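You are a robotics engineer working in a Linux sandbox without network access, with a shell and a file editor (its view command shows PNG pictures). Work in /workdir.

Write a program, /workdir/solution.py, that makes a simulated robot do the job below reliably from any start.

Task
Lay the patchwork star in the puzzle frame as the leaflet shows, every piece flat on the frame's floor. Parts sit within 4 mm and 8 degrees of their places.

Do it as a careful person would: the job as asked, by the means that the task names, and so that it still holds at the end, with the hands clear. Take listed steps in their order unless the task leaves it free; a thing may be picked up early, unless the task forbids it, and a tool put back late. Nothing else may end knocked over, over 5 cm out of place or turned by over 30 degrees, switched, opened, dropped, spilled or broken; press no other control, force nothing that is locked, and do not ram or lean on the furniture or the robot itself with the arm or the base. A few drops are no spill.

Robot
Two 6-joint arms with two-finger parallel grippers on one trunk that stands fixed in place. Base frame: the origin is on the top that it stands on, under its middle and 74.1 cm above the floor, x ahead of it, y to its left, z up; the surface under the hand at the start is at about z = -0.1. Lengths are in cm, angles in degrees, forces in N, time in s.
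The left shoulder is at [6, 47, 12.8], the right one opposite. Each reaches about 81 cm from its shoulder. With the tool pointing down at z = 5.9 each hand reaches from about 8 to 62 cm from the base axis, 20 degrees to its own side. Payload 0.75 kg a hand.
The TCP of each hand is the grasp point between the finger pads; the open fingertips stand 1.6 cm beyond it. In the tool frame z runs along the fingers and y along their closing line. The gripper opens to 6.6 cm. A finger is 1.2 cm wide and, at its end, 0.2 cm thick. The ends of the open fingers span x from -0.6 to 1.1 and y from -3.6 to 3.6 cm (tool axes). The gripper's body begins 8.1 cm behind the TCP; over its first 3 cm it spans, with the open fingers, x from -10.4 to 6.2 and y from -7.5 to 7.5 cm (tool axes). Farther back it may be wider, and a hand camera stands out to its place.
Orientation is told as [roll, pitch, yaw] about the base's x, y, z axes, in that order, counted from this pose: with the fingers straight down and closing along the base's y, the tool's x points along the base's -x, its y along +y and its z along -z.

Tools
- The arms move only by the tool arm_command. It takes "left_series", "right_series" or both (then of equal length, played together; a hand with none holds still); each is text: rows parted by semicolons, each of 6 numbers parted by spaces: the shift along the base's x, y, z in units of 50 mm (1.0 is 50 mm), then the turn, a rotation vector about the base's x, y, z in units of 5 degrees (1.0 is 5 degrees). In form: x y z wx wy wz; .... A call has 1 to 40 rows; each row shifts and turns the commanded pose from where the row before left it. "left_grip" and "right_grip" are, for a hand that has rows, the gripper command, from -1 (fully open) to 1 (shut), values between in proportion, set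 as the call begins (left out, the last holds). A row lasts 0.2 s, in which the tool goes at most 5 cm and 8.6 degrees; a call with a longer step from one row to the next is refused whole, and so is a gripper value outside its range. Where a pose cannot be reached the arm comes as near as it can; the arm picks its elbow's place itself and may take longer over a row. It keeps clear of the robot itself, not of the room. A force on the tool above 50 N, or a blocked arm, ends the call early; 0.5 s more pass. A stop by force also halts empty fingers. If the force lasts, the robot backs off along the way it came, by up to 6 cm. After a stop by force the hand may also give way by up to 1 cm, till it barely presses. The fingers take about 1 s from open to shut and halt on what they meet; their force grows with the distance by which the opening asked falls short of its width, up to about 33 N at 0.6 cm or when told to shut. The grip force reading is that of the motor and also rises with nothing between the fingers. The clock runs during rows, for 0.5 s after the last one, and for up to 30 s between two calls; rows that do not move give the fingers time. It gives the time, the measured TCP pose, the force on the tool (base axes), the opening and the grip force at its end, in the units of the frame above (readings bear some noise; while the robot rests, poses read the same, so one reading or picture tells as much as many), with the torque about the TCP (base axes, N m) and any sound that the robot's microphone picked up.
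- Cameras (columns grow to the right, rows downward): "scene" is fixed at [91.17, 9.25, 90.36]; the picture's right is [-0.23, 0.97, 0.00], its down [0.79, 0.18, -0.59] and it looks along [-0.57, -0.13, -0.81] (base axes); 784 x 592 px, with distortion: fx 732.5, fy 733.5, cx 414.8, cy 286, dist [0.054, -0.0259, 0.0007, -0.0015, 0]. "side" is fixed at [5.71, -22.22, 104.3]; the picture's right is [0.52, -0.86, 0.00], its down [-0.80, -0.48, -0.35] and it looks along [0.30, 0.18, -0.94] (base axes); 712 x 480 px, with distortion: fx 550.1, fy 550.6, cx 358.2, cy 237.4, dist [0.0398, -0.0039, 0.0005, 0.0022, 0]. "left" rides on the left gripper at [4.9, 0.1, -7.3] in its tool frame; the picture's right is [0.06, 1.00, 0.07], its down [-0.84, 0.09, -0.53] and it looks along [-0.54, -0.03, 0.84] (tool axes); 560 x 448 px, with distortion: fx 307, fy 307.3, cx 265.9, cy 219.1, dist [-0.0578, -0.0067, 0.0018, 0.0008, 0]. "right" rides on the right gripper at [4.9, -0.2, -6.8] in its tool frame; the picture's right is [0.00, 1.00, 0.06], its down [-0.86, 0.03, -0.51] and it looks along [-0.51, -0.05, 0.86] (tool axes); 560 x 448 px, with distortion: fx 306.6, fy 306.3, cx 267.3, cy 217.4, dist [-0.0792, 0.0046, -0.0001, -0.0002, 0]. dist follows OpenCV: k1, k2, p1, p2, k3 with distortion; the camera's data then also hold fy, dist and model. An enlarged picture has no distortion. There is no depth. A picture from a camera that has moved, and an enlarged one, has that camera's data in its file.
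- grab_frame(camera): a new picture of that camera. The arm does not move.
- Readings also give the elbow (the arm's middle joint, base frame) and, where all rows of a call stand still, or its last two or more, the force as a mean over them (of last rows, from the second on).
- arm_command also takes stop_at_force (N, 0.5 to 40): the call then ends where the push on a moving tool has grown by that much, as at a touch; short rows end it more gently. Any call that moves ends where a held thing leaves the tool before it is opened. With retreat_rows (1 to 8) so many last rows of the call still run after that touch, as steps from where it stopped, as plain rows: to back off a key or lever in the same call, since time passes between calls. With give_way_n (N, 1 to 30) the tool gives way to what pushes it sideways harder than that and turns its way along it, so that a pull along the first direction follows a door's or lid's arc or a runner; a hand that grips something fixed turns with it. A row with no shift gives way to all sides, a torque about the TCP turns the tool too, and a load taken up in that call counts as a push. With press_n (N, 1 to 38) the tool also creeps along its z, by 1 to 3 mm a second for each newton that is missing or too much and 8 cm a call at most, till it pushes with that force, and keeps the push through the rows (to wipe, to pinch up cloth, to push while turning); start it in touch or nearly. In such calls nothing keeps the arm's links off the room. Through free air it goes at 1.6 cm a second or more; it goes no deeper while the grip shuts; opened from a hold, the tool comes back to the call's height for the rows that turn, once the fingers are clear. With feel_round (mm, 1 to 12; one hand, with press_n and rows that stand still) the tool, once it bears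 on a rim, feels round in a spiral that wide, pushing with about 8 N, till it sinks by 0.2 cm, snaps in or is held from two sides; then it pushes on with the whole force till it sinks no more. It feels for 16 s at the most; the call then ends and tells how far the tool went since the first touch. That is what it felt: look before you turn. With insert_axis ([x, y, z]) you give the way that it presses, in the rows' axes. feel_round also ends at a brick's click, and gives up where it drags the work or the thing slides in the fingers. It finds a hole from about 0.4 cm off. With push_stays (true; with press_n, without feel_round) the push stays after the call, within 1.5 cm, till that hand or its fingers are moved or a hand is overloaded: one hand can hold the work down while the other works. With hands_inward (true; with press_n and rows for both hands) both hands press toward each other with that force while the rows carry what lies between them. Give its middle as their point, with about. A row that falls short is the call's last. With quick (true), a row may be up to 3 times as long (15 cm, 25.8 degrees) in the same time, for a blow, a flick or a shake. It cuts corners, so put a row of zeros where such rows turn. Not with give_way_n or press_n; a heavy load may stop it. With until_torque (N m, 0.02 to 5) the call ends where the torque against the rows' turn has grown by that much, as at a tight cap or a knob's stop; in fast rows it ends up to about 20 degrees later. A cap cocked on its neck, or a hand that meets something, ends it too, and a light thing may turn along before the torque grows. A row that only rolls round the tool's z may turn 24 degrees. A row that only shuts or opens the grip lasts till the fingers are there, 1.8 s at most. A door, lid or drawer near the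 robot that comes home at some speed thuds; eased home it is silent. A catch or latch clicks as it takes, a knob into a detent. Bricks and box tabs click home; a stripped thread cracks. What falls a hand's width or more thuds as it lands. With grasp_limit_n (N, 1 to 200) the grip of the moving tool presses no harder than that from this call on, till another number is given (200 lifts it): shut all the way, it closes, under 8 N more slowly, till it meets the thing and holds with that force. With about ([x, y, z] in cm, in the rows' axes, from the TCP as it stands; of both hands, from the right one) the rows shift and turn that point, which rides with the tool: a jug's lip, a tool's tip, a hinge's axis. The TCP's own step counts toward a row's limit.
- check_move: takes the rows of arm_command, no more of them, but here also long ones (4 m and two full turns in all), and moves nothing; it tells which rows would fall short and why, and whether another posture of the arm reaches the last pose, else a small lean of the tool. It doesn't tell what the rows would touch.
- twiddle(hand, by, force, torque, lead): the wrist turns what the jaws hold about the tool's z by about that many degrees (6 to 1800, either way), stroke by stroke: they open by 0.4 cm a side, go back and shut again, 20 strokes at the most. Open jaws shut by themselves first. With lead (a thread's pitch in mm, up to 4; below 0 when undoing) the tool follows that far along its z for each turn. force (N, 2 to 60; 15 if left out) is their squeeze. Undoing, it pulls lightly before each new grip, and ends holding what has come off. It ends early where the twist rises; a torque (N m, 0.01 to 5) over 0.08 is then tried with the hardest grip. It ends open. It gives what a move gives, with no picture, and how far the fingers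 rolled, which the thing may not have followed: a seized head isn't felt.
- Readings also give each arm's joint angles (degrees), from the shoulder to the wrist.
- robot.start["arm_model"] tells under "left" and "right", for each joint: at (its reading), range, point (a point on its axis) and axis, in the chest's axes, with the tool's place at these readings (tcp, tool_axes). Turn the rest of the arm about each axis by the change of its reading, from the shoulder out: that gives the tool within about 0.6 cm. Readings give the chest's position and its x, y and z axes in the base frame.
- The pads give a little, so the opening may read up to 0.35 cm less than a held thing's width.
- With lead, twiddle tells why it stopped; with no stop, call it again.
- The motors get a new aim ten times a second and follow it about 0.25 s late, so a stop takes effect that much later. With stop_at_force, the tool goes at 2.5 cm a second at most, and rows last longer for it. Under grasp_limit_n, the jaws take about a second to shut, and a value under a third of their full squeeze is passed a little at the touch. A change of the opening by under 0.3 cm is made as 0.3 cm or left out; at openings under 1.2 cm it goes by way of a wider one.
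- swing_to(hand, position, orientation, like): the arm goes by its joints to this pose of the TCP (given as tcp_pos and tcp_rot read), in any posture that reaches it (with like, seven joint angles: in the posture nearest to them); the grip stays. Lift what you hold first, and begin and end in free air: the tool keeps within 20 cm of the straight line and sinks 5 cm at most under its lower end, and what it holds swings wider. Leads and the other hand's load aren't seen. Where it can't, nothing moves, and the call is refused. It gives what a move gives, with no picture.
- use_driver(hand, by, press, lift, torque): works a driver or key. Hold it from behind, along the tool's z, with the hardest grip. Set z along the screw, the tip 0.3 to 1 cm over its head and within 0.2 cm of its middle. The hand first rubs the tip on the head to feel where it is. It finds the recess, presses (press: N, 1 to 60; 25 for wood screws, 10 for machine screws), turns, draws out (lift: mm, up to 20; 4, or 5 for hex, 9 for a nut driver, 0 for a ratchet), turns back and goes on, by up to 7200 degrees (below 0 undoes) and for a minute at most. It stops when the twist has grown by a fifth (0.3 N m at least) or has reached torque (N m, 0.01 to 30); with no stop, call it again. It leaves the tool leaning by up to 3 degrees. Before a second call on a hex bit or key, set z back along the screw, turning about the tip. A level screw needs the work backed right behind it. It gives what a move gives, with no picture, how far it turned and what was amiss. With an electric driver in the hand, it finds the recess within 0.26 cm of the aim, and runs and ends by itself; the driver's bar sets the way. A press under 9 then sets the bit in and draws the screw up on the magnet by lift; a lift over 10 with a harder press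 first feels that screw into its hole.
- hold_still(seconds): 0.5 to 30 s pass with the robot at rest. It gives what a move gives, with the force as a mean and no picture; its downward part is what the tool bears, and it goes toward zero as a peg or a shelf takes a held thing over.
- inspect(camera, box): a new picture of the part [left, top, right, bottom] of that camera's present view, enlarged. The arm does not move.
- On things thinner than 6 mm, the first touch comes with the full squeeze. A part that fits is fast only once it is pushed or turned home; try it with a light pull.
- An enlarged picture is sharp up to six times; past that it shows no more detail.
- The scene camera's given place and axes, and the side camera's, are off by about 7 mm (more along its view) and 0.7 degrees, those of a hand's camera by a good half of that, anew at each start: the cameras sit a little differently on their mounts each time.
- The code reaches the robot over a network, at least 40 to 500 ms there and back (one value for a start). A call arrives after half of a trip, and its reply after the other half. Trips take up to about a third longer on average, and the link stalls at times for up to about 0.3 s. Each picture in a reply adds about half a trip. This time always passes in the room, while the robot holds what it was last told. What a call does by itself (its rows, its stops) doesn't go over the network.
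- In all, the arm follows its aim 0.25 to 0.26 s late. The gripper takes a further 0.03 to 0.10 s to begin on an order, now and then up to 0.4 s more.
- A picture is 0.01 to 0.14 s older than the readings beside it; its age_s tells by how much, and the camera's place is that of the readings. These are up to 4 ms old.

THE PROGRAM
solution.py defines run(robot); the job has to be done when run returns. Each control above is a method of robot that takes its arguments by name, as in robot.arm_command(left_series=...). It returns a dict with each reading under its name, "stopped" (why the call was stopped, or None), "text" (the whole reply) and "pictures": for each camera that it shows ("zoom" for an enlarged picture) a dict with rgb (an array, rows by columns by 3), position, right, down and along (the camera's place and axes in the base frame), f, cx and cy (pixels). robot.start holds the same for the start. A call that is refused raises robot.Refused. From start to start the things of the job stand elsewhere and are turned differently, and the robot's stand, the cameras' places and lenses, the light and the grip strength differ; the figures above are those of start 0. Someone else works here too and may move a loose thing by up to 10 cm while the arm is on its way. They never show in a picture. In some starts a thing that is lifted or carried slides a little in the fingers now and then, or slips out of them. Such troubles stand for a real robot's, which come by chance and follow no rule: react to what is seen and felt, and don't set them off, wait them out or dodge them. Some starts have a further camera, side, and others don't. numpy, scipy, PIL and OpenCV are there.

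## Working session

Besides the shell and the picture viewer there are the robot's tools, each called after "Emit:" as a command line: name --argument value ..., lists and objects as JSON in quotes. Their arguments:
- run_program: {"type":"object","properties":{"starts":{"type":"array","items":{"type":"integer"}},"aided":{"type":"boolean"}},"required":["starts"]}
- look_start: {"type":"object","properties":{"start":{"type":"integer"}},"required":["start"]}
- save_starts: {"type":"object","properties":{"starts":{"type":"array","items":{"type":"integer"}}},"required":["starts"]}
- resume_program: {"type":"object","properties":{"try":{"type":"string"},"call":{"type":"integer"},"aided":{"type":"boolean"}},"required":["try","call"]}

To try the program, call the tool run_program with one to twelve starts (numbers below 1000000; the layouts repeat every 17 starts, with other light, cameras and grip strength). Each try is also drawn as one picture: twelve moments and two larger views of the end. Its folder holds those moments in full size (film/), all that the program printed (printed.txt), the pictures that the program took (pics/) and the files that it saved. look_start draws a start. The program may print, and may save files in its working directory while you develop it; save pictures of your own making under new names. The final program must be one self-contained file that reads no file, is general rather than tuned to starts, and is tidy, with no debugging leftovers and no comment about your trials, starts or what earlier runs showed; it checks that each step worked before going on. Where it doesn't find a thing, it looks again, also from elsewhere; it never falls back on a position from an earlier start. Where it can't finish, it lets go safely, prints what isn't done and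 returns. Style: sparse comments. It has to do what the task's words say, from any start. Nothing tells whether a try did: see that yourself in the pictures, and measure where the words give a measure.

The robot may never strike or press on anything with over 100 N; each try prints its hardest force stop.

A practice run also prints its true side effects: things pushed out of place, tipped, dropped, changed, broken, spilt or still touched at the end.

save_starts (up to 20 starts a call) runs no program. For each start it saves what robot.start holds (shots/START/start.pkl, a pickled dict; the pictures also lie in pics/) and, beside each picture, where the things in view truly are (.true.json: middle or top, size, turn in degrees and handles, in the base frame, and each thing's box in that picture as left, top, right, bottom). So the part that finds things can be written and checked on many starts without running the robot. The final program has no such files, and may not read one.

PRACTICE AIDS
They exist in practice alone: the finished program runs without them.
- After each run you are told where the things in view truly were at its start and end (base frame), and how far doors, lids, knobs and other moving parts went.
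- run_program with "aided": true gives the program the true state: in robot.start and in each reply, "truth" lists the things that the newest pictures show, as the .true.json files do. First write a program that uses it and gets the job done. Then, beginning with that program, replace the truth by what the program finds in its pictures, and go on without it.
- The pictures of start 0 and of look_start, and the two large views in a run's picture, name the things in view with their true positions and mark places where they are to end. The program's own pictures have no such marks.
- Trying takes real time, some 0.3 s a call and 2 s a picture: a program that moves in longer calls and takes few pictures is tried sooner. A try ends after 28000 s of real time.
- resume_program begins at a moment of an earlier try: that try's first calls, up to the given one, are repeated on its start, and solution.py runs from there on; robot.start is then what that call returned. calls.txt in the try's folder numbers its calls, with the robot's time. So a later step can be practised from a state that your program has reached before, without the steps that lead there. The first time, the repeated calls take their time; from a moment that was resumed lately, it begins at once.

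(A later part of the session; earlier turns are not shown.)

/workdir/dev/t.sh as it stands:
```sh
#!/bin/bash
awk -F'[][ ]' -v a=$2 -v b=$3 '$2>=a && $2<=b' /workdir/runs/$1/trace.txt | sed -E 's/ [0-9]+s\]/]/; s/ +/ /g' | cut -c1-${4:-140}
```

```bash
cd /workdir && dev/t.sh 028_start54 50 100 130 | grep -v "frame [lr]" | tail -32; echo; dev/t.sh 028_start57 284 325 130| grep -v "frame [lr]"; cat dev/traj.py
```

```text
[58] red (29.73 24.54 0.48 y75 t0.0) 
[58] green (35.96 24.66 0.63 y68 t0.0) 
[58] white (31.45 -22.22 0.63 y127 t0.1) 
[58] white (23.76 -24.62 0.60 y164 t0.1) 
[58] red (37.65 31.51 0.36 y0 t0.0) 
[58] blue (43.84 20.44 0.63 y-85 t0.0) 
[58] blue (46.11 26.78 0.56 y115 t0.0) 
[58] yellow (41.77 -21.20 0.68 y0 t0.0) 
[58] green (28.78 32.28 0.62 y14 t0.1) 
[58] red (30.17 40.93 0.43 y159 t0.0) 
[58] green (47.38 35.56 0.34 y65 t0.1) 
[58] blue (37.38 36.89 0.44 y91 t0.0) 
[58] white (13.55 -32.23 0.60 y132 t0.1) 
[58] green (37.26 -36.36 0.51 y62 t0.1) 
[58] red (42.94 -38.09 0.45 y85 t0.0) 
[58] blue (43.82 -30.54 0.50 y-126 t0.1) 
[58] white (31.22 -36.28 0.62 y-76 t0.0) 
[61] TAKE green left (36.14 24.55 0.25 y68 t0.0) -> (29.19 9.73 1.33 y29 t0.0) slot 0 cost 0.20 yaw 0 lean 0 
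[65] piece sup 1.00 n59 sides 4 all 1.00 n59 [ 0.1 -0.3 -0.9 -0. -0. 0. ]
[66] settle True 1 [-0.4 0.2 -1.2 -0.7 -0.6 0.1] [-0.9, 1.3, 1.1]
[67] settle True 1 [ 0.6 -0.4 -4.5 -0.5 -0.3 0.1] [-1.7, 0.8, 11.0]
[67] TROUBLE the fingers did not get round the knob
[67] RECOVER 1 None
[70] settle True 0 [ 1. -1.5 1.5 -0.2 -0.1 -0.3] [0.3, -0.4, -1.6]
[81] LOCATE green [34.65 24.02 0.58] (35.95 24.55 0.57 y158 t1.6) 
[89] LOCATE green [34.95 23.55 0.61] (36.03 24.39 0.51 y68 t0.9) 
[91] TAKE green left (29.01 31.63 0.36 y14 t0.1) -> (18.21 3.66 1.40 y29 t0.0) slot 1 cost 0.31 yaw 0 lean 0 
[95] piece sup 1.00 n56 sides 4 all 1.00 n56 [-0.2 -0.4 -0.2 -0.1 0.2 0. ]
[96] settle True 1 [-1.3 0.1 -1.6 -0.5 -0.6 0.1] [0.6, 0.5, 0.7]
[98] settle True 2 [-0.6 0.2 -4.7 -0. 0.3 0. ] [0.0, 0.6, 4.6]
[98] TROUBLE the fingers did not get round the knob
[98] RECOVER 2 None

[285] TAKE white right (20.93 -41.57 0.61 y-64 t0.1) -> (37.87 -14.31 1.46 y-124 t0.0) slot 6 cost 0.39 yaw 160 lean 0 
[289] piece sup 1.00 n51 sides 3 all 1.00 n51 [-0. 0.2 -0.3 -0. 0. 0. ]
[291] settle False 2 [ 11.5 15. -28.8 0.7 -0.3 -0.1] [-1.3, 1.1, -2.0]
[293] settle False 2 [ 5.6 20.2 -73.8 0.9 -0.3 0.2] [-1.0, 0.6, -1.7]
[293] TROUBLE the fingers did not get round the knob
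[293] RECOVER 1 None
[297] settle True 1 [-4.7 -0.3 1.1 -0. -0.6 0. ] [0.4, 0.8, 0.4]
[308] LOCATE white [ 20.43 -41.05 0.57] False False
[308] SEARCH white [ 20.93 -41.55 0.58]
[310] NEW white (21.03 -41.60 0.59 y-64 t0.1)
[312] TAKE white right (28.54 -40.73 0.50 y97 t0.0) -> (37.97 -14.29 1.48 y-124 t0.0) slot 6 cost 0.40 yaw 160 lean 0 
[316] piece sup 1.00 n68 sides 3 all 1.00 n68 [ 0.7 -0.1 0.6 -0. 0. 0. ]
[321] settle True 5 [0.9 0.2 1.6 0.3 0.5 0. ] [-0.7, 0.4, 0.6]
[323] settle False 2 [ 11.4 7.1 -13.2 1. 0.6 0.7] [3.1, 0.6, -1.2]
[323] TROUBLE the fingers did not get round the knob
[323] RECOVER 2 None
"""traj.py RUN from to: the held piece relative to its entry after each move"""
import sys
from replay import *
run=sys.argv[1]; a,b=map(int,sys.argv[2:4]); g=program(run); cmd=g['Arm']._command
def cm(s,*x,**k):
    r=cmd(s,*x,**k); job=g['_G']['job']; sc=job.scene; i=g['fake'].i
    if i>=a and job.held and job.plan.slot:
        P=s.pose@job.held.pose; G=job.goal(0)@job.held.pose; c=g['apply'](P,g['raised'](job.held.outline)*sc.cell)
        print(i,g['_d'](g['step_between'](G,P)),'over rim',((c[:,2]-sc.resting_height(P)-g['THICKNESS']*sc.cell)*10).round(1),g['_G']['rec'].last[s.side+'_wrist_force'])
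    return r
g['Arm']._command=cm; replay(run,b,g)
```

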